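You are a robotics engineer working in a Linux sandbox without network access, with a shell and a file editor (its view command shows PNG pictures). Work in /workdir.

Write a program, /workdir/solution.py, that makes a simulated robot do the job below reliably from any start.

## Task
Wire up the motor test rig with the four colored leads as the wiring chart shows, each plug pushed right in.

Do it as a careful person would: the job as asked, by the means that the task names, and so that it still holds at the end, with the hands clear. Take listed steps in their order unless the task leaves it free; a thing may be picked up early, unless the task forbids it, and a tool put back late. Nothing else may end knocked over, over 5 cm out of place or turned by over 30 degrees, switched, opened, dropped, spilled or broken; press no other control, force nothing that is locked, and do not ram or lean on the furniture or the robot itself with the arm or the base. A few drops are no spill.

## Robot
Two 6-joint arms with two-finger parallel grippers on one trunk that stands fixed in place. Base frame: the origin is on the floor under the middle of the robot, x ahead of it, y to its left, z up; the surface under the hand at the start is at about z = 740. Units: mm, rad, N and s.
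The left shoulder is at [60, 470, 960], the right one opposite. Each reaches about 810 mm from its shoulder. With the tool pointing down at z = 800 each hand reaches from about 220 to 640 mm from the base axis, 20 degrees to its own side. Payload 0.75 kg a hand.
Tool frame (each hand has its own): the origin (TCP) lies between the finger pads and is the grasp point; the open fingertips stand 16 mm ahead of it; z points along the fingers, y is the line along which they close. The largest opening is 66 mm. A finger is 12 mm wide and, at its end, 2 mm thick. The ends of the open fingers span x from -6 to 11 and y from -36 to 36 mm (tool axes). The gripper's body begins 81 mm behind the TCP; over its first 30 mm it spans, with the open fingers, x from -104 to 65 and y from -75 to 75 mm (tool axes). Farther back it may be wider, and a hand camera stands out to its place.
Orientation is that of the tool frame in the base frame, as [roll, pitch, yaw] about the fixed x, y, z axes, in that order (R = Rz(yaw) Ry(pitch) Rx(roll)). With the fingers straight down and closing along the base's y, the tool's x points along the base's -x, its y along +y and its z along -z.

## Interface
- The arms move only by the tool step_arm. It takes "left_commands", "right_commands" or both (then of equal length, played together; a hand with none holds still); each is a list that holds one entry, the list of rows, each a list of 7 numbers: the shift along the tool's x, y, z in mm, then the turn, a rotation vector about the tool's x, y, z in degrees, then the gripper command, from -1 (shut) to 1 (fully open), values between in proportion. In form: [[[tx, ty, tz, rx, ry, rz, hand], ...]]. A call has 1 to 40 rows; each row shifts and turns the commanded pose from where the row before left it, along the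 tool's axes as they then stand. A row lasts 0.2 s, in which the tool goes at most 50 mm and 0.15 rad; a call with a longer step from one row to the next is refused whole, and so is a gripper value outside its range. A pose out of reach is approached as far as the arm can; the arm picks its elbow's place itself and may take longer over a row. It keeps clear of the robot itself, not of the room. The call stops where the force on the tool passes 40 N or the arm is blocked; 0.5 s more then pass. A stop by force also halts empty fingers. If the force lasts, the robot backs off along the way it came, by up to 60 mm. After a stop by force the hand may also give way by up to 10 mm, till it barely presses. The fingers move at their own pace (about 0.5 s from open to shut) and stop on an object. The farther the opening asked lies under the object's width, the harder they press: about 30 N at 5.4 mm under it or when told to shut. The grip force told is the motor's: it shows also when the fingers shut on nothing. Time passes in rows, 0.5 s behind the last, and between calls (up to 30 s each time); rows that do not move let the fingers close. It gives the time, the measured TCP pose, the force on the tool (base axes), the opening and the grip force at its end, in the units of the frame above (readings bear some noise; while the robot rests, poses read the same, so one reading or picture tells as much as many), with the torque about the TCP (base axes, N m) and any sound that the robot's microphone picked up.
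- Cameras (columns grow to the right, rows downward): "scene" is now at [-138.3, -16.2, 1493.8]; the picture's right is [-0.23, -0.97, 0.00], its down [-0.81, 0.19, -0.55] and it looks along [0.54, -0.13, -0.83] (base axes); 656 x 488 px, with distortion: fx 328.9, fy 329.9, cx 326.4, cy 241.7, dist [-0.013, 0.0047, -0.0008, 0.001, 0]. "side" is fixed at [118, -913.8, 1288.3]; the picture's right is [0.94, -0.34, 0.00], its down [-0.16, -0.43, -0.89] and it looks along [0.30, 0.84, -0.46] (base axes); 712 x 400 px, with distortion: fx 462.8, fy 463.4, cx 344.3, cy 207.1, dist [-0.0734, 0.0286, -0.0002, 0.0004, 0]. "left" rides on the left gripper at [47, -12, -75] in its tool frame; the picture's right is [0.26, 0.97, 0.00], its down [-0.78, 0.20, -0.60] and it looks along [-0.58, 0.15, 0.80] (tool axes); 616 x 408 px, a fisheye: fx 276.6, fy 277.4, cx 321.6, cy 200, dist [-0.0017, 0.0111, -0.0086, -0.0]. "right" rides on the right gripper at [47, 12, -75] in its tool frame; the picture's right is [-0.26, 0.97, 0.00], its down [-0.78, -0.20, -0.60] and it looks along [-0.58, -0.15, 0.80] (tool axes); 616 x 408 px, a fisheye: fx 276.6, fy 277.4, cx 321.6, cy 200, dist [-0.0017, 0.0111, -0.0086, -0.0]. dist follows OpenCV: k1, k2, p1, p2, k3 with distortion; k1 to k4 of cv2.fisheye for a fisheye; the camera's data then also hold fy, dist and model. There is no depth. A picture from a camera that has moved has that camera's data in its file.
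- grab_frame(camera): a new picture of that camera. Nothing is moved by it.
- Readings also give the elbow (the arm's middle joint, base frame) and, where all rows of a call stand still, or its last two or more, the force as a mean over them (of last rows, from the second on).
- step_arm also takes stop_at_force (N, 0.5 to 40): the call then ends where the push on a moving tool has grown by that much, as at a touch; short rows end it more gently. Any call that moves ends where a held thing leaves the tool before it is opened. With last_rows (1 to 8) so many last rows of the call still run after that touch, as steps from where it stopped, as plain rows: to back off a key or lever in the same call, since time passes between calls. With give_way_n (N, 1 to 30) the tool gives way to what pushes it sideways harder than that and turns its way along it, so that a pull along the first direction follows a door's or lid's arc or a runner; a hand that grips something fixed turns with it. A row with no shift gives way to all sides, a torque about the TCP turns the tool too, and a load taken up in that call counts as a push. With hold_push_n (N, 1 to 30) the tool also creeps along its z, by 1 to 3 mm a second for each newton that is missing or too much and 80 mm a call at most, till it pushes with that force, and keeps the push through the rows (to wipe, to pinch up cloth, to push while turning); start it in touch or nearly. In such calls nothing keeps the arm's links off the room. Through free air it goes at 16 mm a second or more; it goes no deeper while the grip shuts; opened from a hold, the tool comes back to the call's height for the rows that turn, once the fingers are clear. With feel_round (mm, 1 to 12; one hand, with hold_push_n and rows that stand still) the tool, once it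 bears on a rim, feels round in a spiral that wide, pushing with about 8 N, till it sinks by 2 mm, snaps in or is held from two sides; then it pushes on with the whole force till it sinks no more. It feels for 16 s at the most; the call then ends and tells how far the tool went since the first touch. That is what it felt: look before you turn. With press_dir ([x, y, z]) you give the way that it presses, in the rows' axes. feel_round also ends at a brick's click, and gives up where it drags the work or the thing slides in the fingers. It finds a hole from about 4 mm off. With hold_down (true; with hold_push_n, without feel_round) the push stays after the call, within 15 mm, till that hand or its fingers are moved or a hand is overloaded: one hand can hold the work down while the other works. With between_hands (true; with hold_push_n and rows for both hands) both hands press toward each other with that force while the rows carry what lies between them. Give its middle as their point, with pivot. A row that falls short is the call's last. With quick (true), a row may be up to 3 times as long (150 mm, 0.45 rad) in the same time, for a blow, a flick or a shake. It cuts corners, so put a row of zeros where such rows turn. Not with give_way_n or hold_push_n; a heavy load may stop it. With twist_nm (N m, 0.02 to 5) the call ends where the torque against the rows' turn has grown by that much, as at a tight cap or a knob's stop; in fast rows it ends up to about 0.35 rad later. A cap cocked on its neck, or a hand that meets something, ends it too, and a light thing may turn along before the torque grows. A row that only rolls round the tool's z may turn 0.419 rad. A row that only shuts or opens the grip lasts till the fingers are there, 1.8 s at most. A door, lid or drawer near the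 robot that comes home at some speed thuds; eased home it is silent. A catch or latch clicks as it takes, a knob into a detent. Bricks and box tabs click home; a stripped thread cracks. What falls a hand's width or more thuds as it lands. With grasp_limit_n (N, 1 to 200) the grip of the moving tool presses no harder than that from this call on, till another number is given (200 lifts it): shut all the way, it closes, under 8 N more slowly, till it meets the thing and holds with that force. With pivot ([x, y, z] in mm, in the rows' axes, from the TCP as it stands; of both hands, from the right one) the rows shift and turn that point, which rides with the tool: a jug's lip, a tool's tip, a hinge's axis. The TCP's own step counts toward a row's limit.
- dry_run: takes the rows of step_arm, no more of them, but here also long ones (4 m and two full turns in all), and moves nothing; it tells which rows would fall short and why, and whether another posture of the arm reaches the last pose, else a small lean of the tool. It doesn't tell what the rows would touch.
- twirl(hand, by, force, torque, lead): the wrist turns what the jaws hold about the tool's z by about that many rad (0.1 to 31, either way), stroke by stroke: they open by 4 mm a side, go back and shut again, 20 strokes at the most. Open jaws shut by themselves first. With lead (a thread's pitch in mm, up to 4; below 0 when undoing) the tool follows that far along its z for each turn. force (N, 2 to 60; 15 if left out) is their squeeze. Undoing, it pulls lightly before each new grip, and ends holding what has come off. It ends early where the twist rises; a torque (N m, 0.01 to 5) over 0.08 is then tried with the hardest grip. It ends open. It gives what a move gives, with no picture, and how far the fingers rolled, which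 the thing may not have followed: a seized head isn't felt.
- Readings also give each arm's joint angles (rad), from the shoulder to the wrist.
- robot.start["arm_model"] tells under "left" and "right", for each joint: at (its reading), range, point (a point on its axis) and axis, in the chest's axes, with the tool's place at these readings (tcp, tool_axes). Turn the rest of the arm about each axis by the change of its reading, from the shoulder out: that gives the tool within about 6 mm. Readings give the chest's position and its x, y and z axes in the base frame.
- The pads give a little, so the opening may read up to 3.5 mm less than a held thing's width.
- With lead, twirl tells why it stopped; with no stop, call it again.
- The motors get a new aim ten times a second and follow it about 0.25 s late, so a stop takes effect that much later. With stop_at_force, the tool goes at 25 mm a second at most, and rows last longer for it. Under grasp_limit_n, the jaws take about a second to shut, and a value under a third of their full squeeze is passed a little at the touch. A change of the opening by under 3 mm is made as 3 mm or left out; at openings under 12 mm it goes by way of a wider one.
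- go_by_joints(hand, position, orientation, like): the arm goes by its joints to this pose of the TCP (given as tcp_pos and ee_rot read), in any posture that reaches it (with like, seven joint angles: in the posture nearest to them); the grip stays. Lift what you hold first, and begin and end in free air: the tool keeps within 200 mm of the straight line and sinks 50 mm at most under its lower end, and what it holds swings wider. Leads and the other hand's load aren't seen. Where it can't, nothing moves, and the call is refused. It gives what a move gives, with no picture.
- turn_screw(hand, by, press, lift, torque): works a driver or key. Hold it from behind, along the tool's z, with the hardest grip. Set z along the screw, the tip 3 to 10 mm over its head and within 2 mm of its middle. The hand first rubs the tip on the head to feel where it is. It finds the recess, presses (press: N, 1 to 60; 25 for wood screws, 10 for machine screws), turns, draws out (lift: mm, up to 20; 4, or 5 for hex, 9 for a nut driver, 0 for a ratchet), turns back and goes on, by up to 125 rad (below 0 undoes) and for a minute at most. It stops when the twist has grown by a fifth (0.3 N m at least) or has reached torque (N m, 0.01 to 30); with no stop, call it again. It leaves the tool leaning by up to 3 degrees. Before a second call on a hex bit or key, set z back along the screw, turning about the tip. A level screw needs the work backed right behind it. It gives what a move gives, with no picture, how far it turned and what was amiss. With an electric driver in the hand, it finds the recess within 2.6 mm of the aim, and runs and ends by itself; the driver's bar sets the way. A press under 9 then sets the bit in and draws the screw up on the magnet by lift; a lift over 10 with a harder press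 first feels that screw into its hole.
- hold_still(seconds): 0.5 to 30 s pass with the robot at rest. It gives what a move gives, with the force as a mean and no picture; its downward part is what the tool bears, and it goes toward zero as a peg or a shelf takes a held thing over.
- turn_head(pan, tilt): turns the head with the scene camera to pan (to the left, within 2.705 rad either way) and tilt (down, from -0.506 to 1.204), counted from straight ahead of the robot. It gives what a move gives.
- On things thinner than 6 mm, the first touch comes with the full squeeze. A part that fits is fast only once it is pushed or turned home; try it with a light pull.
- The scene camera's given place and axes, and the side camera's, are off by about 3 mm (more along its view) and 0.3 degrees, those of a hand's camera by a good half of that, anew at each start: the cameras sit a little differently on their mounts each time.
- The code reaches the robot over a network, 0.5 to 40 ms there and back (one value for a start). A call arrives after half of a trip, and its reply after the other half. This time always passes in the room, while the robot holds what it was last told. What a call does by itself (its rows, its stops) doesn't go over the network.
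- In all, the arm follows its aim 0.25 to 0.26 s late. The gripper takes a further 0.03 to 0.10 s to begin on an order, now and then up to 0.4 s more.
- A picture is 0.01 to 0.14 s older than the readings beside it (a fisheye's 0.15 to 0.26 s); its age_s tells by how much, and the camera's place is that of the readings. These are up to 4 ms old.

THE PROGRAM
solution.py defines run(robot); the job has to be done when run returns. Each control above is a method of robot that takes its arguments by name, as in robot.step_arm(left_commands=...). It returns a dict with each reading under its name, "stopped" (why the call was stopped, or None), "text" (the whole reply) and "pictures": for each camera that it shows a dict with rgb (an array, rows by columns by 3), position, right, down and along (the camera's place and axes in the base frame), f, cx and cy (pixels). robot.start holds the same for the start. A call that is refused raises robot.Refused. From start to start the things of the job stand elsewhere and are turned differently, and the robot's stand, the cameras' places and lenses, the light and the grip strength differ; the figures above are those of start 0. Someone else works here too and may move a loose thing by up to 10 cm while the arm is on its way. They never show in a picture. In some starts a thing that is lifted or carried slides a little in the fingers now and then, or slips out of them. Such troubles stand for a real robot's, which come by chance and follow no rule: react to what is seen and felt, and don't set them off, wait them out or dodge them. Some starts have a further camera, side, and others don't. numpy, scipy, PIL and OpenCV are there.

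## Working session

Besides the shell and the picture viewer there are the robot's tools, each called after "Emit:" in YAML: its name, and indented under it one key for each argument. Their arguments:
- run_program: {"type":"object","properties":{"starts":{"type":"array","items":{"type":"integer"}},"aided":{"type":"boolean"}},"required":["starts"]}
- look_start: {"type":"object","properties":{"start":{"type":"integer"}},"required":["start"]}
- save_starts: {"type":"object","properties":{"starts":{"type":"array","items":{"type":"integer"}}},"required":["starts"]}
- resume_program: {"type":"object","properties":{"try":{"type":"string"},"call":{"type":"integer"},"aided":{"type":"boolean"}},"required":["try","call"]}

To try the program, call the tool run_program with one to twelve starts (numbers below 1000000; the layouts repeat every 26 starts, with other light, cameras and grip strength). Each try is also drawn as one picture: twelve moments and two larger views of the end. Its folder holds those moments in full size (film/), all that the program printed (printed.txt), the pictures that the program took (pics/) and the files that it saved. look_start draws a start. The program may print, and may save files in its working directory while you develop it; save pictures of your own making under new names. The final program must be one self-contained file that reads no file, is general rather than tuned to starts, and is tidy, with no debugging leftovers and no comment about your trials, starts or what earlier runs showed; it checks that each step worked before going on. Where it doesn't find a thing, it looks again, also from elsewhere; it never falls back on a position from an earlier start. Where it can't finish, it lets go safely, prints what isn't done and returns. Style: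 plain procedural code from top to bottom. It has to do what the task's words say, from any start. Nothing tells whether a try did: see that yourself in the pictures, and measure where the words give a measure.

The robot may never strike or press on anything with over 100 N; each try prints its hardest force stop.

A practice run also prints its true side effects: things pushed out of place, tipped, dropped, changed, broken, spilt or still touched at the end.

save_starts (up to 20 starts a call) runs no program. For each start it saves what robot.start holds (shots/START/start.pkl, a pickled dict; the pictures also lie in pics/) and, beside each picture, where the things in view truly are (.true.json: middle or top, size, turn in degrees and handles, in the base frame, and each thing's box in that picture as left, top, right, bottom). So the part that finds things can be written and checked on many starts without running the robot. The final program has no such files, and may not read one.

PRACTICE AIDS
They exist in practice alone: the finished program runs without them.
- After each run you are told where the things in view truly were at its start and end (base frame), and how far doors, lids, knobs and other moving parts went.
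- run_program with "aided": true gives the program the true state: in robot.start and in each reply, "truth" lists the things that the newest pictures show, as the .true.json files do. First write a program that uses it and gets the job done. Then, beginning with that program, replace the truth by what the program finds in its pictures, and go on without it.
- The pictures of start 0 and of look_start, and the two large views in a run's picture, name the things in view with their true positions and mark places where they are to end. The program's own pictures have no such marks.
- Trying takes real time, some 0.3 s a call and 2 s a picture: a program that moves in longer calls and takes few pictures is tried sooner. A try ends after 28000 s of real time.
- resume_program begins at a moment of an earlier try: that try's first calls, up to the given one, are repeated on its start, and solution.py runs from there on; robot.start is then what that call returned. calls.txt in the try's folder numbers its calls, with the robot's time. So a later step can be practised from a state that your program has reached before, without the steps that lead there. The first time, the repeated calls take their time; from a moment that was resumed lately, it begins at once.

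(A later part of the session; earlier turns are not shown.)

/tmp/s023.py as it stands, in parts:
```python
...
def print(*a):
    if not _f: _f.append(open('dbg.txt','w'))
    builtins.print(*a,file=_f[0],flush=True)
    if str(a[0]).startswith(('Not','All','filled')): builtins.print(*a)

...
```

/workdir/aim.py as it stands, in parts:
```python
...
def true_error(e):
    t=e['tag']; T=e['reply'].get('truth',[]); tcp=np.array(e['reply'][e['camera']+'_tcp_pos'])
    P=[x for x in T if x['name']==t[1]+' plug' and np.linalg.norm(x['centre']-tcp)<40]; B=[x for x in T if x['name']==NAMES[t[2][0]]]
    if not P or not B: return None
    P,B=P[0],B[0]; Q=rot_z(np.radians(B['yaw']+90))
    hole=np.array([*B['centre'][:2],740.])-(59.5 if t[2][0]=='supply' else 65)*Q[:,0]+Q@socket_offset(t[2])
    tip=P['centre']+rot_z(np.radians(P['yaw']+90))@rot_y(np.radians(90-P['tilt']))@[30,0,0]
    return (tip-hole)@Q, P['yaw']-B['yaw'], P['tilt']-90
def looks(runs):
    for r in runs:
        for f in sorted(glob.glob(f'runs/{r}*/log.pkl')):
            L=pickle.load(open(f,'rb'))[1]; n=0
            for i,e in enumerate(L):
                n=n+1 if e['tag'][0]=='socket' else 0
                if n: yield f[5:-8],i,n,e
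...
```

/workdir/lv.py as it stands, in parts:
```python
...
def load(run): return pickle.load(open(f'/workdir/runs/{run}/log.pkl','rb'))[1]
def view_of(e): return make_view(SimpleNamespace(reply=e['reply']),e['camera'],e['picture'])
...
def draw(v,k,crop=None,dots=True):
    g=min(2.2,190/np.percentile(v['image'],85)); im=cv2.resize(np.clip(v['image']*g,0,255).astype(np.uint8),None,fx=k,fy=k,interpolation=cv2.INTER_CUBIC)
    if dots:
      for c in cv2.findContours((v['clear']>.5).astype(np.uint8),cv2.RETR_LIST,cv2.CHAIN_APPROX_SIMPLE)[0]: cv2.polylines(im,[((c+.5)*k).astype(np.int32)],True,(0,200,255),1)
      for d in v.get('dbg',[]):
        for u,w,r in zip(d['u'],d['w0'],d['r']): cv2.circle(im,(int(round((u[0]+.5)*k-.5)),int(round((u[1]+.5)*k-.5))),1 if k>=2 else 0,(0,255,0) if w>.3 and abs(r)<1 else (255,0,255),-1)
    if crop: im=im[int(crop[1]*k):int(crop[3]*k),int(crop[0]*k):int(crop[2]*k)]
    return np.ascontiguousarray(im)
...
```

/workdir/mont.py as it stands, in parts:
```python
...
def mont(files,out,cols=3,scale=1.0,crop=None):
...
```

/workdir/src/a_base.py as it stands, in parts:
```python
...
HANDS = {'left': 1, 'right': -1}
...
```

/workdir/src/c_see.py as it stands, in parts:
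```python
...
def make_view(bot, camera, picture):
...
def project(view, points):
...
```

```bash
cd /workdir; tail -c 1800 src/d_job.py; cat build.py ed.py lv.py aim.py; ls runs | tail -30
```

```text
ches + 1, []
                continue
            colour = choose_lead(rig, loose)
            print('==', colour, round(bot.reply['t']), [(s.p[:2], round(np.degrees(s.heading)), round(float(s.score), 2)) for s in loose[colour]])  #D
            if move_a_plug(bot, rig, colour, loose[colour]):
                rig.in_vain = []
            else:
                rig.failures[colour] += 1
            if sum(rig.failures.values()) > 5: break  #D
    return False


def truth(bot, job):  #D
    return ' '.join('%s%s/%d/%d' % (t['name'][:3], np.array(t['centre'], int), t['yaw'], t['tilt']) for t in bot.reply.get('truth', []) if 'plug' in t['name'] and np.linalg.norm(t['centre'] - np.array(bot.reply[job.hand + '_tcp_pos'])) < 35)  #D
  #D
  #D
def run(robot):
    bot = SimpleNamespace(robot=robot, reply=robot.start, pan=None, snaps=0, pops=0,
                          arms={hand: make_arm(robot.start, hand) for hand in HANDS})
    for hand, arm in bot.arms.items():
        arm.command = measured(bot, hand)
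    rig = SimpleNamespace(boxes={}, map=None, holds={}, wiring=None, filled=[], doubts=[], searches=0,
                          in_vain=[], mishaps=[], relayed=None, failures=dict.fromkeys(TINT, 0))
    try:
        done = wire_up(bot, rig)
    except robot.Refused as refusal:
        print('The robot refused a move:', refusal)
        done = False
    for hand in HANDS:
        if holds_plug(bot, hand):
            let_go(bot, hand)
        park(bot, rig, hand)
    if done:
        print('All eight plugs are home.')
    elif not rig.wiring:
        print('Not done: the rig or its chart was not found.')
    else:
        left = [' '.join(s) for s in SOCKETS if s not in rig.filled or s in rig.doubts]
        print('Not done:', ', '.join(left) or 'the last check of the plugs')
import sys,re
src=''.join(open('/workdir/src/'+f).read() for f in('a_base.py','b_arm.py','c_see.py','d_job.py'))
if len(sys.argv)>1 and sys.argv[1]=='final':
    src='\n'.join(l for l in src.split('\n') if not l.rstrip().endswith('#D'))
else:
    src=src.replace("import pickle  #D","import pickle, builtins\n_f=[]\ndef print(*a):\n    if not _f: _f.append(open('dbg.txt','w'))\n    builtins.print(*a,file=_f[0],flush=True)\n    if str(a[0]).startswith(('Not','All','The')): builtins.print(*a)")
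    if len(sys.argv)>1: src+='\n'+open(sys.argv[1]).read()
    src+='''
_run=run
def run(robot):
    try: _run(robot)
    finally: pickle.dump((robot.start['arm_model'], LOG), open('log.pkl', 'wb'))
'''
open('/workdir/solution.py','w').write(src)
def sub(f,a,b):
    s=open('/workdir/src/'+f).read(); assert s.count(a)==1,(f,a,s.count(a)); open('/workdir/src/'+f,'w').write(s.replace(a,b))
def cut(f,a,b,new):
    s=open('/workdir/src/'+f).read(); i=s.index(a); j=s.index(b,i); open('/workdir/src/'+f,'w').write(s[:i]+new+s[j:])
"log viewer: python lv.py RUN idx,idx.. [zoom]  (re-runs the vision of each logged look and draws it)"
import sys,glob,builtins
exec(''.join(open('/workdir/src/'+f).read() for f in('a_base.py','b_arm.py','c_see.py','d_job.py')))
from mont import mont
def load(run): return pickle.load(open(f'/workdir/runs/{run}/log.pkl','rb'))[1]
def view_of(e): return make_view(SimpleNamespace(reply=e['reply']),e['camera'],e['picture'])
def redo(e):
    v=view_of(e); t=e['tag']; o=None
    if t[0] in('hover','near'): o=plug_on_table(v,t[1],t[2],50 if t[0]=='hover' else 20)
    if t[0]=='held': o=plug_in_hand(v,t[1],t[2])
    if t[0]=='box': o=box_from_hand(v,t[1][0],*t[2])
    if t[0] in('socket','home'): h=plug_in_hand(v,t[1],t[5]); tcp,T=v['tool']; o=h,socket_from_hand(v,t[2],t[3],t[4],(tcp+T@h[0][0],T@h[0][1]),t[6] if len(t)>6 else 6)
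    if t[0]=='again': o=socket_from_hand(v,t[2],t[3],t[4],t[5],8)
    if t[0]=='check':
        p,Q,s=box_from_hand(v,t[2][0],*t[3]); o=gap_at_socket(v,t[1],p+Q@socket_offset(t[2]),Q)
    return v,o
def draw(v,k,crop=None,dots=True):
    g=min(2.2,190/np.percentile(v['image'],85)); im=cv2.resize(np.clip(v['image']*g,0,255).astype(np.uint8),None,fx=k,fy=k,interpolation=cv2.INTER_CUBIC)
    if dots:
      for c in cv2.findContours((v['clear']>.5).astype(np.uint8),cv2.RETR_LIST,cv2.CHAIN_APPROX_SIMPLE)[0]: cv2.polylines(im,[((c+.5)*k).astype(np.int32)],True,(0,200,255),1)
      for d in v.get('dbg',[]):
        for u,w,r in zip(d['u'],d['w0'],d['r']): cv2.circle(im,(int(round((u[0]+.5)*k-.5)),int(round((u[1]+.5)*k-.5))),1 if k>=2 else 0,(0,255,0) if w>.3 and abs(r)<1 else (255,0,255),-1)
    if crop: im=im[int(crop[1]*k):int(crop[3]*k),int(crop[0]*k):int(crop[2]*k)]
    return np.ascontiguousarray(im)
if __name__=='__main__':
    L=load(sys.argv[1])
    if len(sys.argv)==2: print(' '.join(f"{i}:{e['tag'][0]}" for i,e in enumerate(L))); sys.exit()
    mode=sys.argv[3] if len(sys.argv)>3 else 'f'; ims=[]
    for i in eval('list(np.r_['+sys.argv[2]+'])'):
        e=L[i]; v,o=redo(e); x=305 if e['camera']=='left' else 325
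        if mode[0]=='f': im=draw(v,1,None,mode[-1]!='n')
        elif mode[0]=='s': im=draw(v,2,(130,190,530,400),mode[-1]!='n')
        elif mode[0]=='m': im=draw(v,2,(200,20,440,260),mode[-1]!='n')
        else: im=draw(v,3,(x-50,70,x+50,240),mode[-1]!='n')
        sh=' %.2f %.2f'%(o[0][1],o[1][2]) if e['tag'][0] in('socket','home') else ' %.2f'%o[-1] if e['tag'][0] in('held','box','check') else ''
        cv2.putText(im,f"{i} {e['tag'][0]}"+sh,(3,14),0,.5,(255,255,0),1); ims.append(im)
    mont(ims,'/workdir/v/a.png',min(len(ims),dict(f=3,m=4,z=6,s=2)[mode[0]]))
"aim accuracy against truth: python aim.py RUN.."
from lv import *
NAMES={'supply':'bench supply','controller':'speed controller','motor':'motor stand'}
def true_error(e):
    t=e['tag']; T=e['reply'].get('truth',[]); tcp=np.array(e['reply'][e['camera']+'_tcp_pos'])
    P=[x for x in T if x['name']==t[1]+' plug' and np.linalg.norm(x['centre']-tcp)<40]; B=[x for x in T if x['name']==NAMES[t[2][0]]]
    if not P or not B: return None
    P,B=P[0],B[0]; Q=rot_z(np.radians(B['yaw']+90))
    hole=np.array([*B['centre'][:2],740.])-(59.5 if t[2][0]=='supply' else 65)*Q[:,0]+Q@socket_offset(t[2])
    tip=P['centre']+rot_z(np.radians(P['yaw']+90))@rot_y(np.radians(90-P['tilt']))@[30,0,0]
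    return (tip-hole)@Q, P['yaw']-B['yaw'], P['tilt']-90
def looks(runs):
    for r in runs:
        for f in sorted(glob.glob(f'runs/{r}*/log.pkl')):
            L=pickle.load(open(f,'rb'))[1]; n=0
            for i,e in enumerate(L):
                n=n+1 if e['tag'][0]=='socket' else 0
                if n: yield f[5:-8],i,n,e
if __name__=='__main__':
    N=int(sys.argv[1])
    for f,i,n,e in looks(sys.argv[2:]):
        if n!=N: continue
        te=true_error(e); t=e['tag']; v=view_of(e)
        if te is None: continue
        tcp,T=v['tool']; h,s1,_=plug_in_hand(v,t[1],t[5]); p,Q,s2=socket_from_hand(v,t[2],t[3],t[4],(tcp+T@h[0],T@h[1]),t[6])
        tip=tcp+T@(h[0]+h[1]@PIN_TIP); o=np.degrees(rotvec(Q.T@T@h[1]))
        print(f[4:],i,t[1][:3],t[2][1],'est-true',(tip-p)@Q-te[0],'yaw %.1f pitch %.1f'%(o[2]-te[1],-o[1]-te[2]),'%.2f %.2f'%(s1,s2),'chg',h[0]-t[5][0],'%.0f'%-np.degrees(rotvec(t[5][1].T@h[1]))[1])
017_start0
018_start0
019_start0
020_start0
021_start0
022_start0
023_start0
024_start0
025_start0
026_start0
027_start0
028_start0
029_start0
029_start1
030_start1
030_start2
030_start3
030_start4
030_start5
030_start6
030_start8
030_start9
031_start0
031_start1
031_start13
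031_start19
031_start21
031_start5
031_start7
031_start9
```

```bash
cd /workdir; cat runs/031_start0/dbg.txt | cut -c1-220 | head -150
```

```text
 box supply [532.3  99.8 740. ] 1 0.87
 box controller [519.9 -92.9 740. ] 0 0.96
 box motor [ 563.8 -298.7  740. ] 6 0.93
   chart [(14, 'black', 1.6), (24, 'red', 0.49), (48, 'red', 0.44), (58, 'black', 1.23), (70, 'yellow', 0.37), (80, 'blue', 0.5), (105, 'blue', 0.41), (114, 'yellow', 0.4)]
== blue 6 [(array([ 458., -116.]), 10, 1.13), (array([ 472., -204.]), 10, 1.12)]
 plan right [ 458.  -116.   745.5] 10 tilt 0.45 False OUT B 0 2.8
   table blue ['[ 454.7 -124.5  738.5] 9 m2.26 s0.99', '[ 456.9 -123.7  742.4] -169 m1.42 s0.45']
   table blue ['[ 460.1 -126.3  739.1] 9 m2.18 s0.95', '[ 456.8 -126.5  742.3] -171 m1.40 s0.47']
   table blue ['[ 460.2 -127.1  741.3] 9 m2.21 s0.94']
   down [ 0.5  0.7 -1.7] -3.0 [0.1 0.7 6.2] 2.4
   grip 9.9 30.0 [ 0.1  1.5 -1.8]
   path right -0.0 -0.01 85 0.15
   box OUT B [-3.5 -6.5 -5.9] [0.9 0.7 1.1] 0.93
   socket moved [ 6.8 -5.4 -1.2] 1.0 tip [-31.9  -0.9  34.2] 0.95 6.5 at [-73.7  15.2   1.9]
   socket moved [-0.5  1.   1.8] 0.83 tip [-31.9  -0.9  34.2] 0.89 0.8 at [-18.8  -1.5  -2.2]
   socket moved [-1.2  0.6  0.9] 0.89 tip [-31.9  -0.9  34.2] 0.94 1.7 at [-6.7 -0.1 -0.5]
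     in (0, 0) -1.4:-1 1.4:-0 2.9:-1 4.2:-1 [ 4.2 -0.2 -0.7] blu[ 492 -167  781]/-90/89
     enter 4 [ 5.7 -0.3 -0.8] [-3.6 -0.6 -3.8] blu[ 493 -167  781]/-90/89
     enter 5 [ 8.6 -0.7  0.3] [-5.  -1.1 -4.3] blu[ 496 -167  781]/-90/88
   down [ 0.  -0.1  5.6] 1.0 [-4.8  5.3  5.3] 2.1
   hold 3.7 57 [1.2 0.3 5.1] [ 2.6 -1.8 28. ] 0.75
     push 7 [12.8 -0.7  1.1] [-7.2 -0.8 -4.8] blu[ 500 -167  781]/-90/87
     push 8 [14.1 -0.4  0.6] [-9.4 -0.4 -3.7] blu[ 501 -167  781]/-90/87
     push 9 [15.2 -0.8  0.6] [-14.   -3.9  -2.8] blu[ 502 -167  781]/-90/88
     push 10 [16.2 -0.7  0.5] [-12.3  -2.1  -5. ] blu[ 503 -167  781]/-90/88
     push 12 [18.8 -1.2  0.4] [-12.8   0.1  -2.2] blu[ 505 -167  781]/-90/88
   ! right 104 ['heard: snap']
     push 14 [24.8 -2.3  1. ] [-5.9  1.9 -8.9] blu[ 511 -168  781]/-90/89
   box OUT B [ 0.3 -7.4 -6.5] [1.  0.6 2.3] 0.93
   check OUT B gap 0.1 0.98
RESULT in OUT B
== blue 119 [(array([ 466., -204.]), 20, 1.17)]
 plan right [ 466.  -204.   745.5] 20 tilt 0.35 False M1 0 1.4
   table blue ['[ 463.6 -208.7  740.9] 26 m2.20 s0.96', '[ 466.4 -207.3  741.4] -153 m1.43 s0.50']
   table blue ['[ 468.3 -211.1  742.1] 25 m2.14 s0.96', '[ 471.6 -209.9  740.1] -154 m1.28 s0.41']
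   table blue ['[ 468.8 -212.6  742.7] 25 m2.10 s0.86']
   down [ 0.1  0.3 -1.5] -3.0 [-2.6 -1.9  6.7] 2.4
   grip 9.9 29.7 [-0.3  1.6 -1.5]
   box M1 [ 1.5 -2.3 -6.4] [-0.7  0.9 -0.5] 0.8
   socket moved [ 2.6 -8.1  1. ] 0.96 tip [-32.6  -1.   27.8] 0.9 4.9 at [-72.4  17.4   0.9]
   socket moved [-0.8  2.5  2.1] 0.86 tip [-32.6  -1.   27.8] 0.89 0.6 at [-20.   -1.9  -3.3]
   socket moved [-1.1  0.4  0.8] 0.83 tip [-32.6  -1.   27.8] 0.86 0.7 at [-7.1  0.3 -1.1]
     in (0, 0) -0.4:-0 1.0:-1 2.6:-1 4.7:-1 [ 4.7 -0.2 -0.7] blu[ 536 -280  782]/-86/86
     enter 4 [ 5.1 -0.1 -0.7] [-4.7 -0.7 -3.2] blu[ 537 -280  782]/-87/86
     enter 5 [5.6 0.1 0.2] [-7.4 -0.  -1.6] blu[ 537 -280  782]/-87/85
     enter 6 [ 5.8 -0.2  0.5] [-11.1  -1.8  -0.8] blu[ 537 -280  783]/-88/84
     enter 7 [ 6.  -0.1  1.3] [-10.4  -1.8  -1.6] blu[ 538 -279  783]/-89/83
     enter 7 [ 6.5 -0.2  1.9] [-11.7  -1.2  -1.1] blu[ 538 -279  784]/-90/82
   socket moved [ 2.4 -0.8 -2.9] 0.91 tip [-31.7  -0.7  30. ] 0.92 1.4 at [-72.1  11.    1.1]
   socket moved [-0.5 -1.2  2.1] 0.81 tip [-31.7  -0.7  30. ] 0.92 0.6 at [-19.    1.4  -4.2]
   socket moved [-0.9  0.6  0.5] 0.83 tip [-31.7  -0.7  30. ] 0.88 0.9 at [-6.7 -0.9 -1.9]
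     in (0, -1.3) -0.3:-0 3.6:2 3.8:0 4.8:-3 [ 4.8  0.5 -0. ] blu[ 537 -280  782]/-86/86
     enter 4 [5.1 0.5 0.1] [-4.9 -1.  -3.4] blu[ 538 -280  782]/-86/86
     enter 5 [5.2 0.5 0.6] [-6.7  0.2 -1.9] blu[ 538 -280  783]/-87/84
     enter 6 [5.4 0.5 0.9] [-12.   -0.8  -4. ] blu[ 538 -280  783]/-87/84
     enter 7 [6.1 0.6 1.5] [-12.2  -2.2  -3.3] blu[ 538 -280  783]/-88/83
     enter 7 [6.3 0.4 1.6] [-12.2  -1.2  -5.2] blu[ 538 -279  783]/-88/83
   socket moved [ 1.4 -0.4 -2.4] 0.96 tip [-31.3  -0.7  31.6] 0.9 0.6 at [-69.7   9.2   1.5]
   socket moved [ 0.6 -0.9  1.1] 0.78 tip [-31.3  -0.7  31.6] 0.92 1.5 at [-20.    1.2   0.2]
   socket moved [-2.   0.9  1.2] 0.96 tip [-31.3  -0.7  31.6] 0.93 0.6 at [-6.  -0.8  0.6]
     in (0, 1.3) -1.1:-0 0.9:-0 3.2:-0 5.1:1 [ 5.1  0.3 -0.1] blu[ 537 -280  783]/-86/85
     enter 4 [5.3 0.1 0. ] [-4.1  0.5 -2.4] blu[ 537 -280  783]/-87/85
     enter 5 [5.2 0.2 0.1] [-7.8  0.5 -3.1] blu[ 537 -280  783]/-87/84
     enter 6 [5.7 0.1 0.5] [-7.9 -0.5 -2.7] blu[ 538 -280  783]/-87/84
     enter 7 [6.  0.  0.7] [-12.3  -1.9  -2.2] blu[ 538 -279  783]/-88/83
     enter 7 [6.4 0.1 1.1] [-13.6  -1.2  -1.3] blu[ 538 -279  783]/-89/83
   socket moved [ 2.4 -0.9 -2.7] 0.97 tip [-30.7  -0.8  33.7] 0.89 0.8 at [-71.3  10.6   1.1]
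   socket moved [-0.6 -0.5  1.7] 0.81 tip [-30.7  -0.8  33.7] 0.92 0.3 at [-19.    0.7  -2.5]
   socket moved [-0.9  0.3  0.3] 0.88 tip [-30.7  -0.8  33.7] 0.93 0.9 at [-7.2 -0.3 -0.4]
     in (0, 0) -0.7:-0 1.0:-0 3.7:1 4.9:-2 [4.9 0.1 0.2] blu[ 537 -280  782]/-86/85
     enter 4 [5.  0.1 0.4] [-6.8 -0.1 -2. ] blu[ 537 -280  783]/-87/85
     enter 5 [5.6 0.3 0.5] [-5.4  0.8 -2.1] blu[ 538 -280  783]/-87/84
     enter 6 [5.8 0.3 0.5] [-12.   -0.3  -1.9] blu[ 538 -279  783]/-88/84
     enter 7 [6.  0.3 0.8] [-12.5  -1.2  -1.1] blu[ 538 -279  783]/-89/83
     enter 7 [6.3 0.2 1. ] [-12.7  -0.7  -0.3] blu[ 538 -279  784]/-89/83
RESULT not in True
   down [2.4 0.9 3.4] -0.5 [ 0.2 -0.7  7.5] 2.1
== blue 282 [(array([ 466., -202.]), 20, 1.16)]
 plan right [ 466.  -202.   745.5] 20 tilt 0.35 False M1 0 1.3
   table blue ['[ 463.7 -205.8  741.3] 24 m2.22 s0.94', '[ 466.1 -204.6  742.6] -155 m1.43 s0.45']
   table blue ['[ 468.8 -208.6  741.3] 23 m2.16 s0.93', '[ 470.2 -208.2  740.6] -156 m1.34 s0.41']
   table blue ['[ 467.5 -210.5  743.9] 23 m2.18 s0.89']
   down [ 2.6  1.8 -2.8] -5.5 [2.2 0.8 9.2] 2.3
   grip 9.9 30.4 [ 1.8  3.2 -2.8]
   box M1 [ 0.5 -2.2 -5.3] [1.7 0.1 0.7] 0.85
   socket moved [ 5.  -8.6  1.1] 0.93 tip [-31.9  -1.   27.6] 0.93 3.6 at [-73.8  16.5   3. ]
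   socket moved [-3.1  3.   2.6] 0.88 tip [-31.9  -1.   27.6] 0.83 1.0 at [-16.1  -2.8  -2.6]
   socket moved [-0.8  0.4  0.2] 0.79 tip [-31.9  -1.   27.6] 0.84 1.7 at [-7.  -0.2 -0.5]
     in (0, 0) 0.6:2 0.7:-0 2.6:-0 3.8:-1 [ 3.8  0.2 -1.1] blu[ 535 -281  782]/-85/86
     enter 4 [ 4.6  0.1 -0.5] [-2.2  0.6 -3.3] blu[ 536 -281  782]/-85/86
     enter 5 [ 5.8 -0.5  0.4] [-2.4 -0.3 -2.7] blu[ 537 -281  783]/-86/85
     enter 6 [ 6.2 -0.4  0.5] [-5.6  0.7 -4.1] blu[ 537 -280  783]/-87/85
     enter 7 [ 6.8 -0.5  0.6] [-9.9 -2.5 -4.6] blu[ 538 -280  783]/-87/85
     enter 7 [ 7.8 -0.8  0.6] [-9.3 -0.7 -4.8] blu[ 539 -280  782]/-88/85
     push 7 [ 8.6 -0.8  0.8] [-11.8  -1.8  -2.3] blu[ 539 -279  782]/-89/85
     push 8 [ 8.7 -0.7  1. ] [-11.5  -1.5  -0.2] blu[ 539 -279  783]/-89/84
     push 9 [ 9.  -0.8  1.1] [-13.9  -1.4  -2.2] blu[ 539 -278  783]/-90/84
     push 10 [ 9.5 -0.1  1.1] [-14.    0.1  -3.4] blu[ 540 -277  783]/-90/84
     push 12 [11.6  2.5  2.5] [-9.1  1.9 -7. ] blu[ 541 -274  784]/-90/82
     push 14 [15.7  4.7  5.2] [-8.4  2.1 -9.2] blu[ 545 -271  785]/-91/81
     push 16 [22.8  4.   9.8] [ -4.    1.7 -11.4] blu[ 552 -270  788]/-91/79
     push 18 [30.5  3.3 15.6] [-6.6  1.5 -9.5] blu[ 559 -269  793]/-92/77
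   box M1 [17.8  5.  -3.4] [ 2.3  0.9 -3.7] 0.85
   check M1 gap 19.1 0.2
RESULT doubt M1
 box motor [ 579.8 -290.   740. ] 1 0.96
== inspect ('motor', 'M1') 377
   box M1 [ 1.1 -4.9 -7.3] [-0.2  0.9 -0.1] 0.99
   check M1 gap 17.0 0.19
   box M1 [ 0.8 -2.2 -7.1] [1.4 0.6 0.8] 0.99
   check M1 gap 15.3 0.23
== blue 388 [(array([ 552., -272.]), 0, 1.19)]
 plan right [ 552.  -272.   745.5] 0 tilt 0.55 False M1 -0.15 4.1
   table blue ['[ 548.4 -282.4  738.7] 0 m2.18 s0.89', '[ 551.  -282.2  740.2] -178 m1.46 s0.47']
   table blue ['[ 552.7 -285.1  739.5] 0 m1.96 s0.71']
   table blue ['[ 551.4 -285.   741.8] 0 m1.96 s0.68']
   down [ 1.1  0.8 -1.8] -5.5 [-0.2  0.8  8.8] 2.8
   grip 9.9 30.1 [ 1.  -0.1 -1.9]
   box M1 [-4.7 -8.4 -3.2] [0.9 2.3 0.4] 0.73
   socket moved [16.7 -8.3 -5.7] 0.65 tip [-29.8  -1.1  37.7] 0.89 6.0 at [-81.7  19.4   8.6]
   socket moved [-9.   3.2  3.3] 0.92 tip [-29.8  -1.1  37.7] 0.88 1.2 at [-10.8  -2.9  -4. ]
   socket moved [0.1 0.7 0. ] 0.91 tip [-29.3  -1.1  37.3] 0.88 2.2 at [-7.6 -1.1  0.4]
     in (0, 0) -0.8:-0 1.1:-0 2.8:-0 3.1:-5 [ 3.1  0.2 -1. ] blu[ 552 -270  781]/-89/87
     enter 4 [ 5.7 -0.   0.1] [-1.8  0.5 -3.7] blu[ 555 -270  782]/-90/87
     enter 5 [ 6.3 -0.2  0.7] [-6.4  0.9 -5.3] blu[ 556 -270  782]/-90/87
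     enter 6 [ 7.  -0.2  1.1] [-7.8 -1.3 -3.5] blu[ 556 -269  782]/-90/86
     enter 7 [ 8.5 -0.5  1.6] [-5.  -0.2 -3.8] blu[ 558 -269  782]/-90/85
     push 7 [ 9.8 -1.   1.7] [-7.6 -0.6 -1.8] blu[ 559 -269  782]/-91/85
     push 8 [11.5  0.3  2.1] [-7.5 -0.2 -4.8] blu[ 560 -268  782]/-91/85
     push 9 [13.5  1.8  2.5] [-6.3  0.6 -5.9] blu[ 562 -266  782]/-92/86
     push 10 [15.4  2.9  3. ] [-6.6 -0.1 -7.8] blu[ 564 -265  782]/-92/85
     push 12 [18.1  4.   3.5] [-4.1  0.5 -8.3] blu[ 567 -263  782]/-92/85
     push 14 [21.6  4.4  5. ] [-6.3  1.  -9.9] blu[ 570 -263  783]/-92/85
     push 16 [26.4  3.8  7.5] [ -5.9   0.  -10. ] blu[ 575 -263  784]/-92/84
     push 18 [32.1  3.2 11.4] [-6.2  1.5 -9.7] blu[ 580 -263  787]/-92/83
   box M1 [14.1 -3.1 -4.6] [ 2.5  3.  -1.9] 0.86
   check M1 gap 10.2 0.98
RESULT doubt M1
 box motor [ 596.9 -284.   740. ] -3 0.92
== inspect ('motor', 'M1') 482
   box M1 [-2.3 -4.2 -1.1] [1.2 2.1 0.7] 0.75
   check M1 gap 10.8 1.0
   again [ 6.  -4.1 -2.8] 0.8
     push 7 [11.3 -0.7  2.7] [-5.8  0.3 -3.5] blu[ 583 -263  780]/-94/89
   ! right 503 ['heard: snap']
     push 8 [15.  -1.4  3.3] [-4.2 -0.4 -7.8] blu[ 587 -263  780]/-94/89
   box M1 [ 1.7 -5.  -7.5] [-0.7  1.3 -0.5] 0.77
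   check M1 gap 0.9 0.73
RESULT in M1
== yellow 512 [(array([412., -34.]), -10, 1.2), (array([426.,  56.]), -10, 1.17)]
```

```bash
cd /workdir; cat > /tmp/t1.py <<'E'
import sys; sys.path.insert(0,'/workdir')
from aim import *
for f,i,n,e in looks(['031_start0']):
    if n!=3: continue
    te=true_error(e)
    T=e['reply']['truth']
    print(i,e['tag'][2],te)
    if i<14: print([x for x in T if 'blue plug'==x['name'] or 'motor' in x['name']])
E
python /tmp/t1.py | cut -c1-1500; python aim.py 3 031_start0
```

```text
7 ('controller', 'OUT B') (array([-9. ,  1. ,  0.5]), 0.0, -1)
[{'name': 'blue plug', 'centre': [480.0, -166.0, 781.0], 'size': [11.0, 11.0, 60.0], 'yaw': -90.0, 'tilt': 89, 'foot_top_z': [775.0, 787.0]}, {'name': 'blue plug', 'centre': [463.0, -204.0, 745.0], 'size': [11.0, 11.0, 60.0], 'yaw': -68.0, 'tilt': 90, 'foot_top_z': [740.0, 751.0]}, {'name': 'motor stand', 'centre': [630.0, -294.0, 806.0], 'size': [130.0, 130.0, 132.0], 'yaw': -84.0, 'tilt': 0, 'foot_top_z': [740.0, 872.0]}, {'name': 'gear motor', 'centre': [338.0, 498.0, 751.0], 'size': [65.0, 22.0, 31.0], 'yaw': -175.0, 'tilt': 90, 'foot_top_z': [740.0, 762.0]}]
16 ('motor', 'M1') (array([-8.1,  0.9,  0.4]), -2.0, -3)
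33 ('motor', 'M1') (array([-9.2,  0.5,  0.4]), -1.0, -3)
45 ('motor', 'M1') (array([-8.7, -0.2,  1. ]), 0.0, -2)
58 ('motor', 'M2') (array([-9. ,  0.5, -0. ]), 0.0, -2)
91 ('controller', 'OUT A') (array([-9.6, -0.2, -0.1]), 0.0, -4)
start0 7 blu OUT B est-true [ 1.5 -0.9 -0.3] yaw 0.4 pitch 3.4 0.94 0.92 chg [ 0.7  0.1 -0.6] 1
start0 16 blu M1 est-true [ 0.1 -0.1  0.2] yaw 2.6 pitch 5.4 0.86 0.87 chg [ 0.5  0.2 -1.3] 1
start0 33 blu M1 est-true [ 1.3 -0.1  0.2] yaw 1.0 pitch 5.5 0.84 0.81 chg [ 0.7  0.4 -0.7] 1
start0 45 blu M1 est-true [ 1.1 -1.  -0.6] yaw -0.1 pitch 3.9 0.88 0.91 chg [ 0.7 -0.  -0.1] 1
start0 58 yel M2 est-true [ 1.  -0.2  0.2] yaw 0.1 pitch 3.3 0.93 0.85 chg [ 0.  -0.2 -0.4] 0
start0 91 yel OUT A est-true [0.9 0.7 0.5] yaw 0.4 pitch 5.6 0.92 0.85 chg [ 0.2  0.1 -0.6] 0
```

```bash
cd /workdir; cat > /tmp/t2.py <<'E'
import sys; sys.path.insert(0,'/workdir')
from aim import *
ims=[]
seen=set()
for f,i,n,e in looks(['031']):
    if n!=1: continue
    k=(f,e['tag'][1])
    if k in seen: continue
    seen.add(k)
    v=view_of(e); x=305 if e['camera']=='left' else 325
    im=draw(v,3,(x-45,90,x+45,240),False); cv2.putText(im,f"{f[9:]} {i}",(3,14),0,.5,(255,255,0),1); ims.append(im)
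print(len(ims))
mont(ims[:21],'/workdir/v/a.png',7)
E
python /tmp/t2.py
```

```text
20
```

View /workdir/v/a.png

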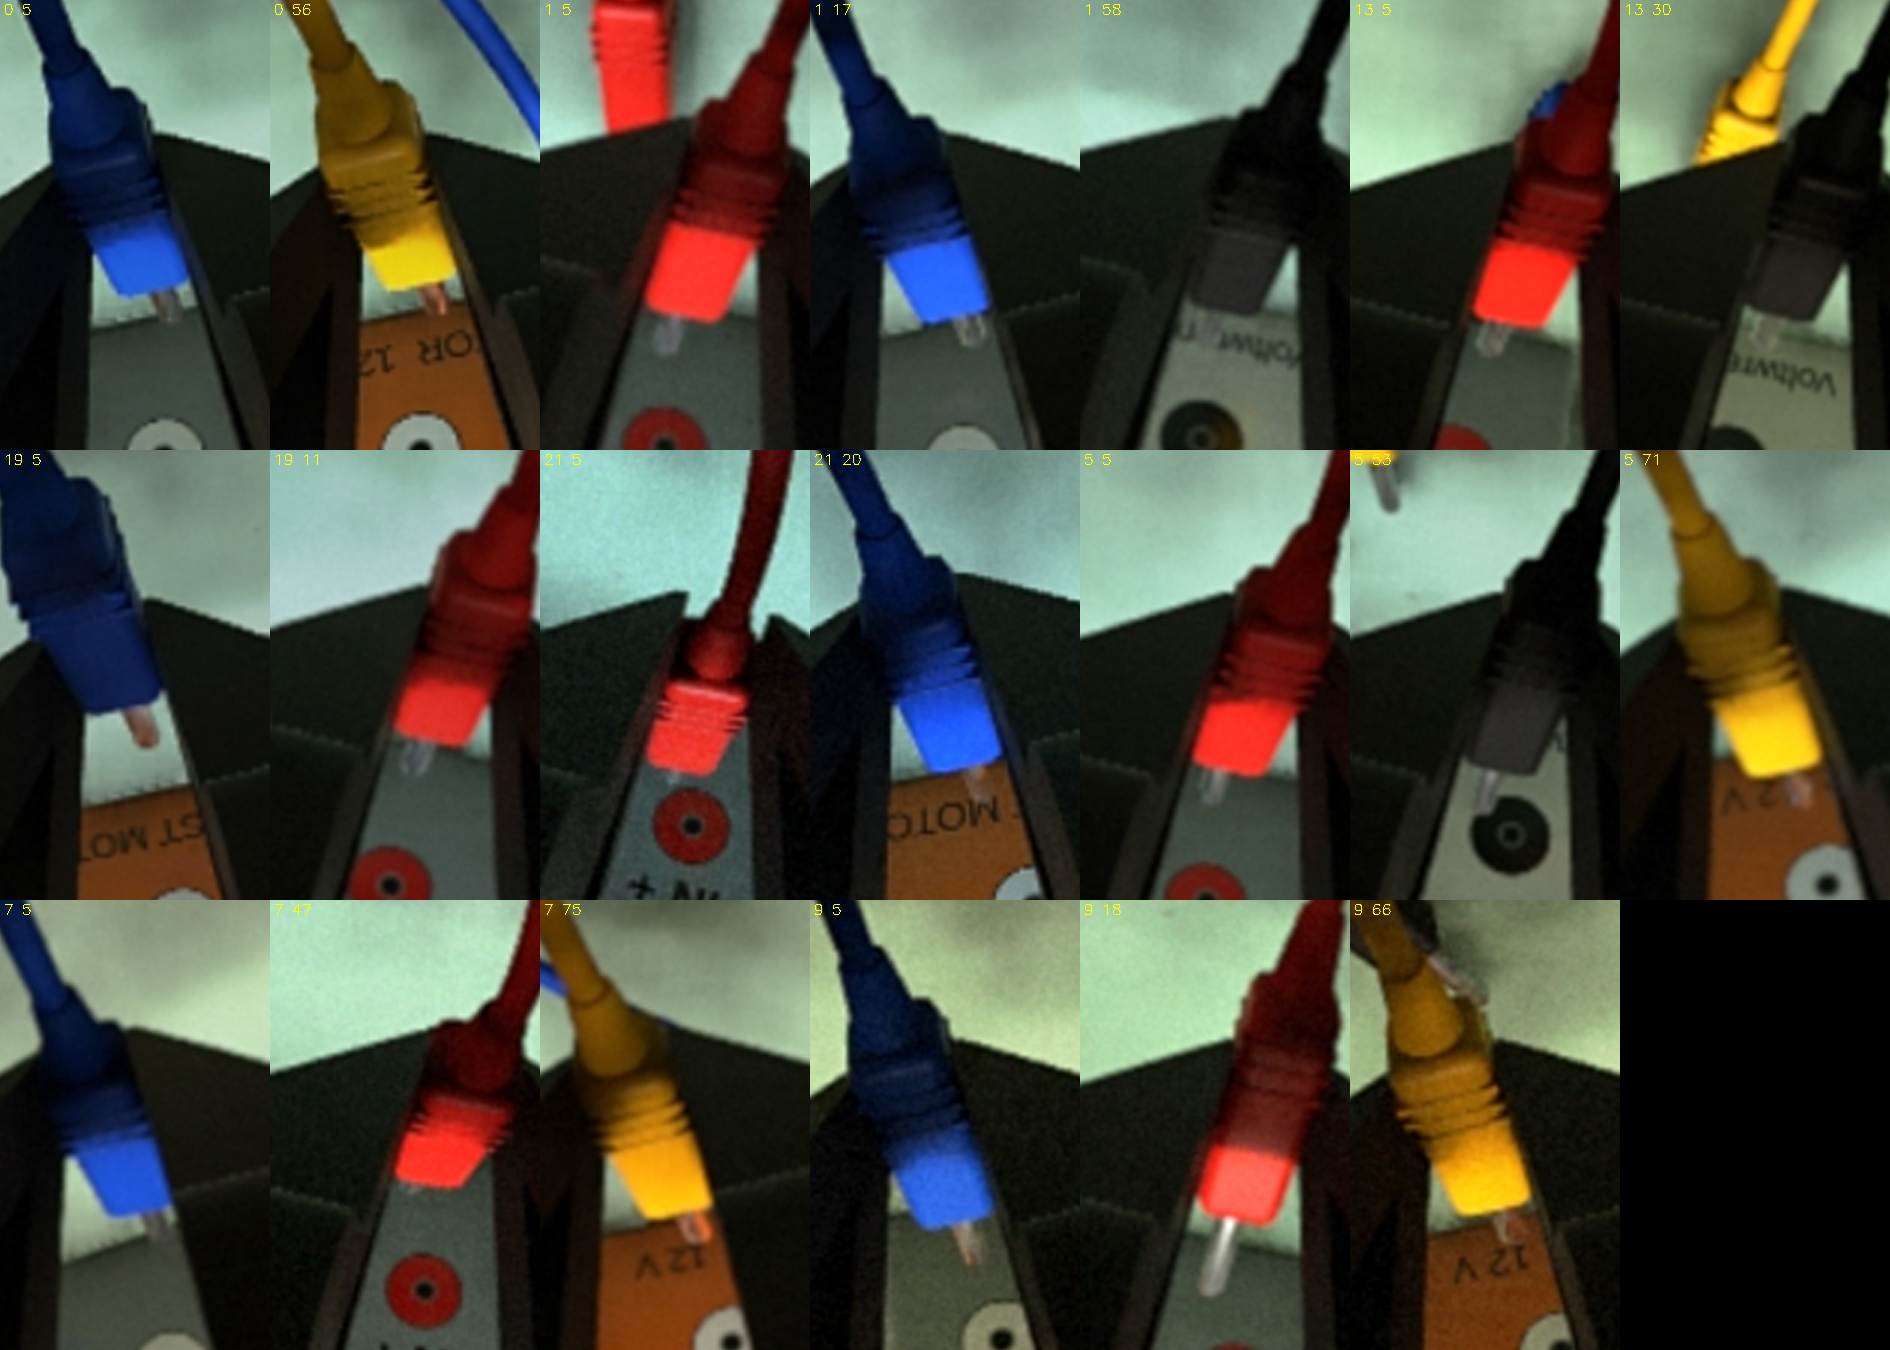

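```bash
cd /workdir; cat > /tmp/t3.py <<'E'
import sys; sys.path.insert(0,'/workdir')
from lv import *
ims=[]
for r in ('031_start0','031_start13'):
    L=load(r); seen=set()
    for i,e in enumerate(L):
        if e['tag'][0]=='hover' and e['camera'] not in seen:
            seen.add(e['camera']); v=view_of(e); print(r,i,e['camera'],e['reply'][e['camera']+'_opening'])
            ims.append(draw(v,3,(165,90,465,300),False))
mont(ims[:4],'/workdir/v/a.png',2)
E
python /tmp/t3.py
```

```text
031_start0 1 right 26.0
031_start0 102 left 26.5
031_start13 1 left 26.0
031_start13 14 right 26.4
```

View /workdir/v/a.png

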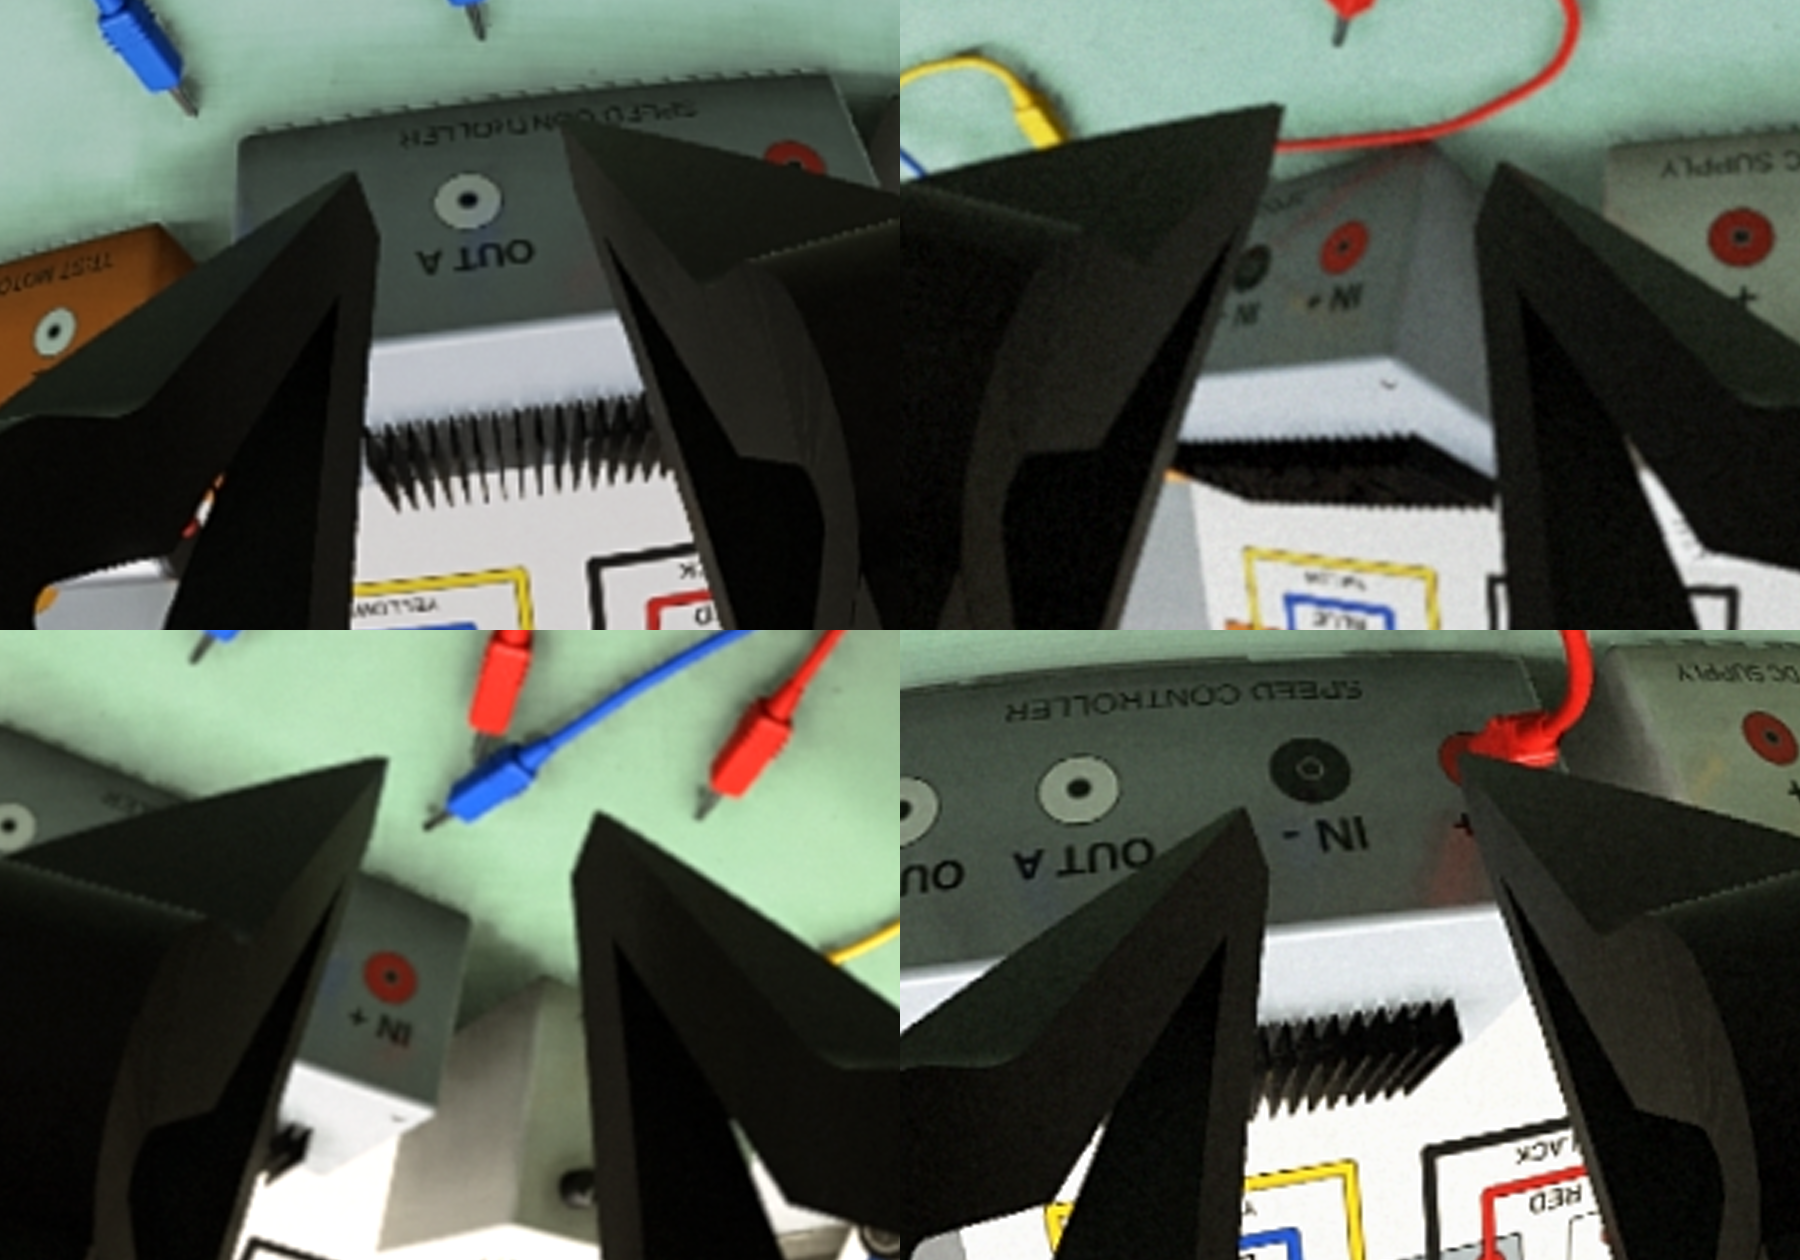

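```bash
cd /workdir; cat > /tmp/t4.py <<'E'
import sys; sys.path.insert(0,'/workdir')
from lv import *
from scipy.optimize import least_squares
data=[]  # key, view, opening
for s in range(26):
    st=pickle.load(open(f'shots/{s}/start.pkl','rb'))
    for h in HANDS:
        data.append(((s,h),make_view(SimpleNamespace(reply=st),h,st['pictures'][h]),st[h+'_opening']))
for r in glob.glob('runs/031*'):
    s=int(r.split('start')[1]); L=load(r[5:]); n={h:0 for h in HANDS}
    for e in L:
        if e['tag'][0] in('hover','near') and n[e['camera']]<2:
            n[e['camera']]+=1; data.append(((s,e['camera']),view_of(e),e['reply'][e['camera']+'_opening']))
pickle.dump(data,open('/tmp/fing.pkl','wb'))
print(len(data))
k,v,o=[d for d in data if d[0]==(0,'right')][1]; print(o)
p,T=v['tool']
print((v['p']-p)@T)
px={'B':[(283.3,147),(352.3,129.3)],'C':[(291.7,170),(356.7,150)]}
for n,(a,b) in px.items():
    f=lambda x: np.r_[project(v,p+T@[x[0],-(13+x[1]),x[2]])-a,project(v,p+T@[x[0],13+x[1],x[2]])-b]
    r=least_squares(f,[0,0,16]); print(n,r.x,r.fun)
E
python /tmp/t4.py
```

```text
84
26.0
[ 45.7  11.7 -74.5]
B [ 8.3 -0.4 14.4] [-0.1 -0.4  0.1  0.4]
C [-0.6 -0.6 14.1] [-0.6 -2.3  0.5  2.3]
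```

```bash
cd /workdir; cat > /tmp/t5.py <<'E'
import sys; sys.path.insert(0,'/workdir')
from lv import *
from scipy.optimize import least_squares
data=pickle.load(open('/tmp/fing.pkl','rb'))
# A,B | B2,C | C2,D  : three lines, each x,y at two fixed z (or x)
M=np.array([[25,14,-25],[8.3,1,15],[8.3,0,15.5],[-2,0,15.5],[-2,0,15.5],[-17,0,-30.]])
k,v,o=[d for d in data if d[0]==(0,'right')][1]; p,T=v['tool']
def online(P0,P1,pix):
    c=project(v,p+np.linspace(P0,P1+(P1-P0)*.5,400)@T.T); return [np.linalg.norm(c-q,axis=1).min() for q in pix]
def f(x):
    B=np.array([8.3,-.4,14.4]); A=np.array([x[0],x[1],-20]); C=np.array([-1.,-.6,14.2]); D=np.array([x[2],x[3],-30])
    r=[]
    for side,a,d in((-1,(185,212.7),(283.3,290)),(1,(464,155.7),(403,290))):
        g=lambda P:np.array([P[0],side*(13+P[1]),P[2]])
        r+=online(g(B),g(A),[a])+online(g(C),g(D),[d])
    return r
r=least_squares(f,[22,14,-17,0],diff_step=1e-2,x_scale=1); print(r.x,r.fun)
from scipy.optimize import minimize
r=minimize(lambda x:np.sum(np.square(f(x))),[22,14,-17,1],method='Nelder-Mead'); print(r.x,f(r.x))
E
python /tmp/t5.py
```

```text
[ 14.2  17.1 -17.3   3.8] [0.3 0.1 0.3 0.3]
[ 14.2  17.1 -17.    3.7] [np.float64(0.0827060636919006), np.float64(0.052399321810439006), np.float64(0.06458483429725281), np.float64(0.03543231129571352)]
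```

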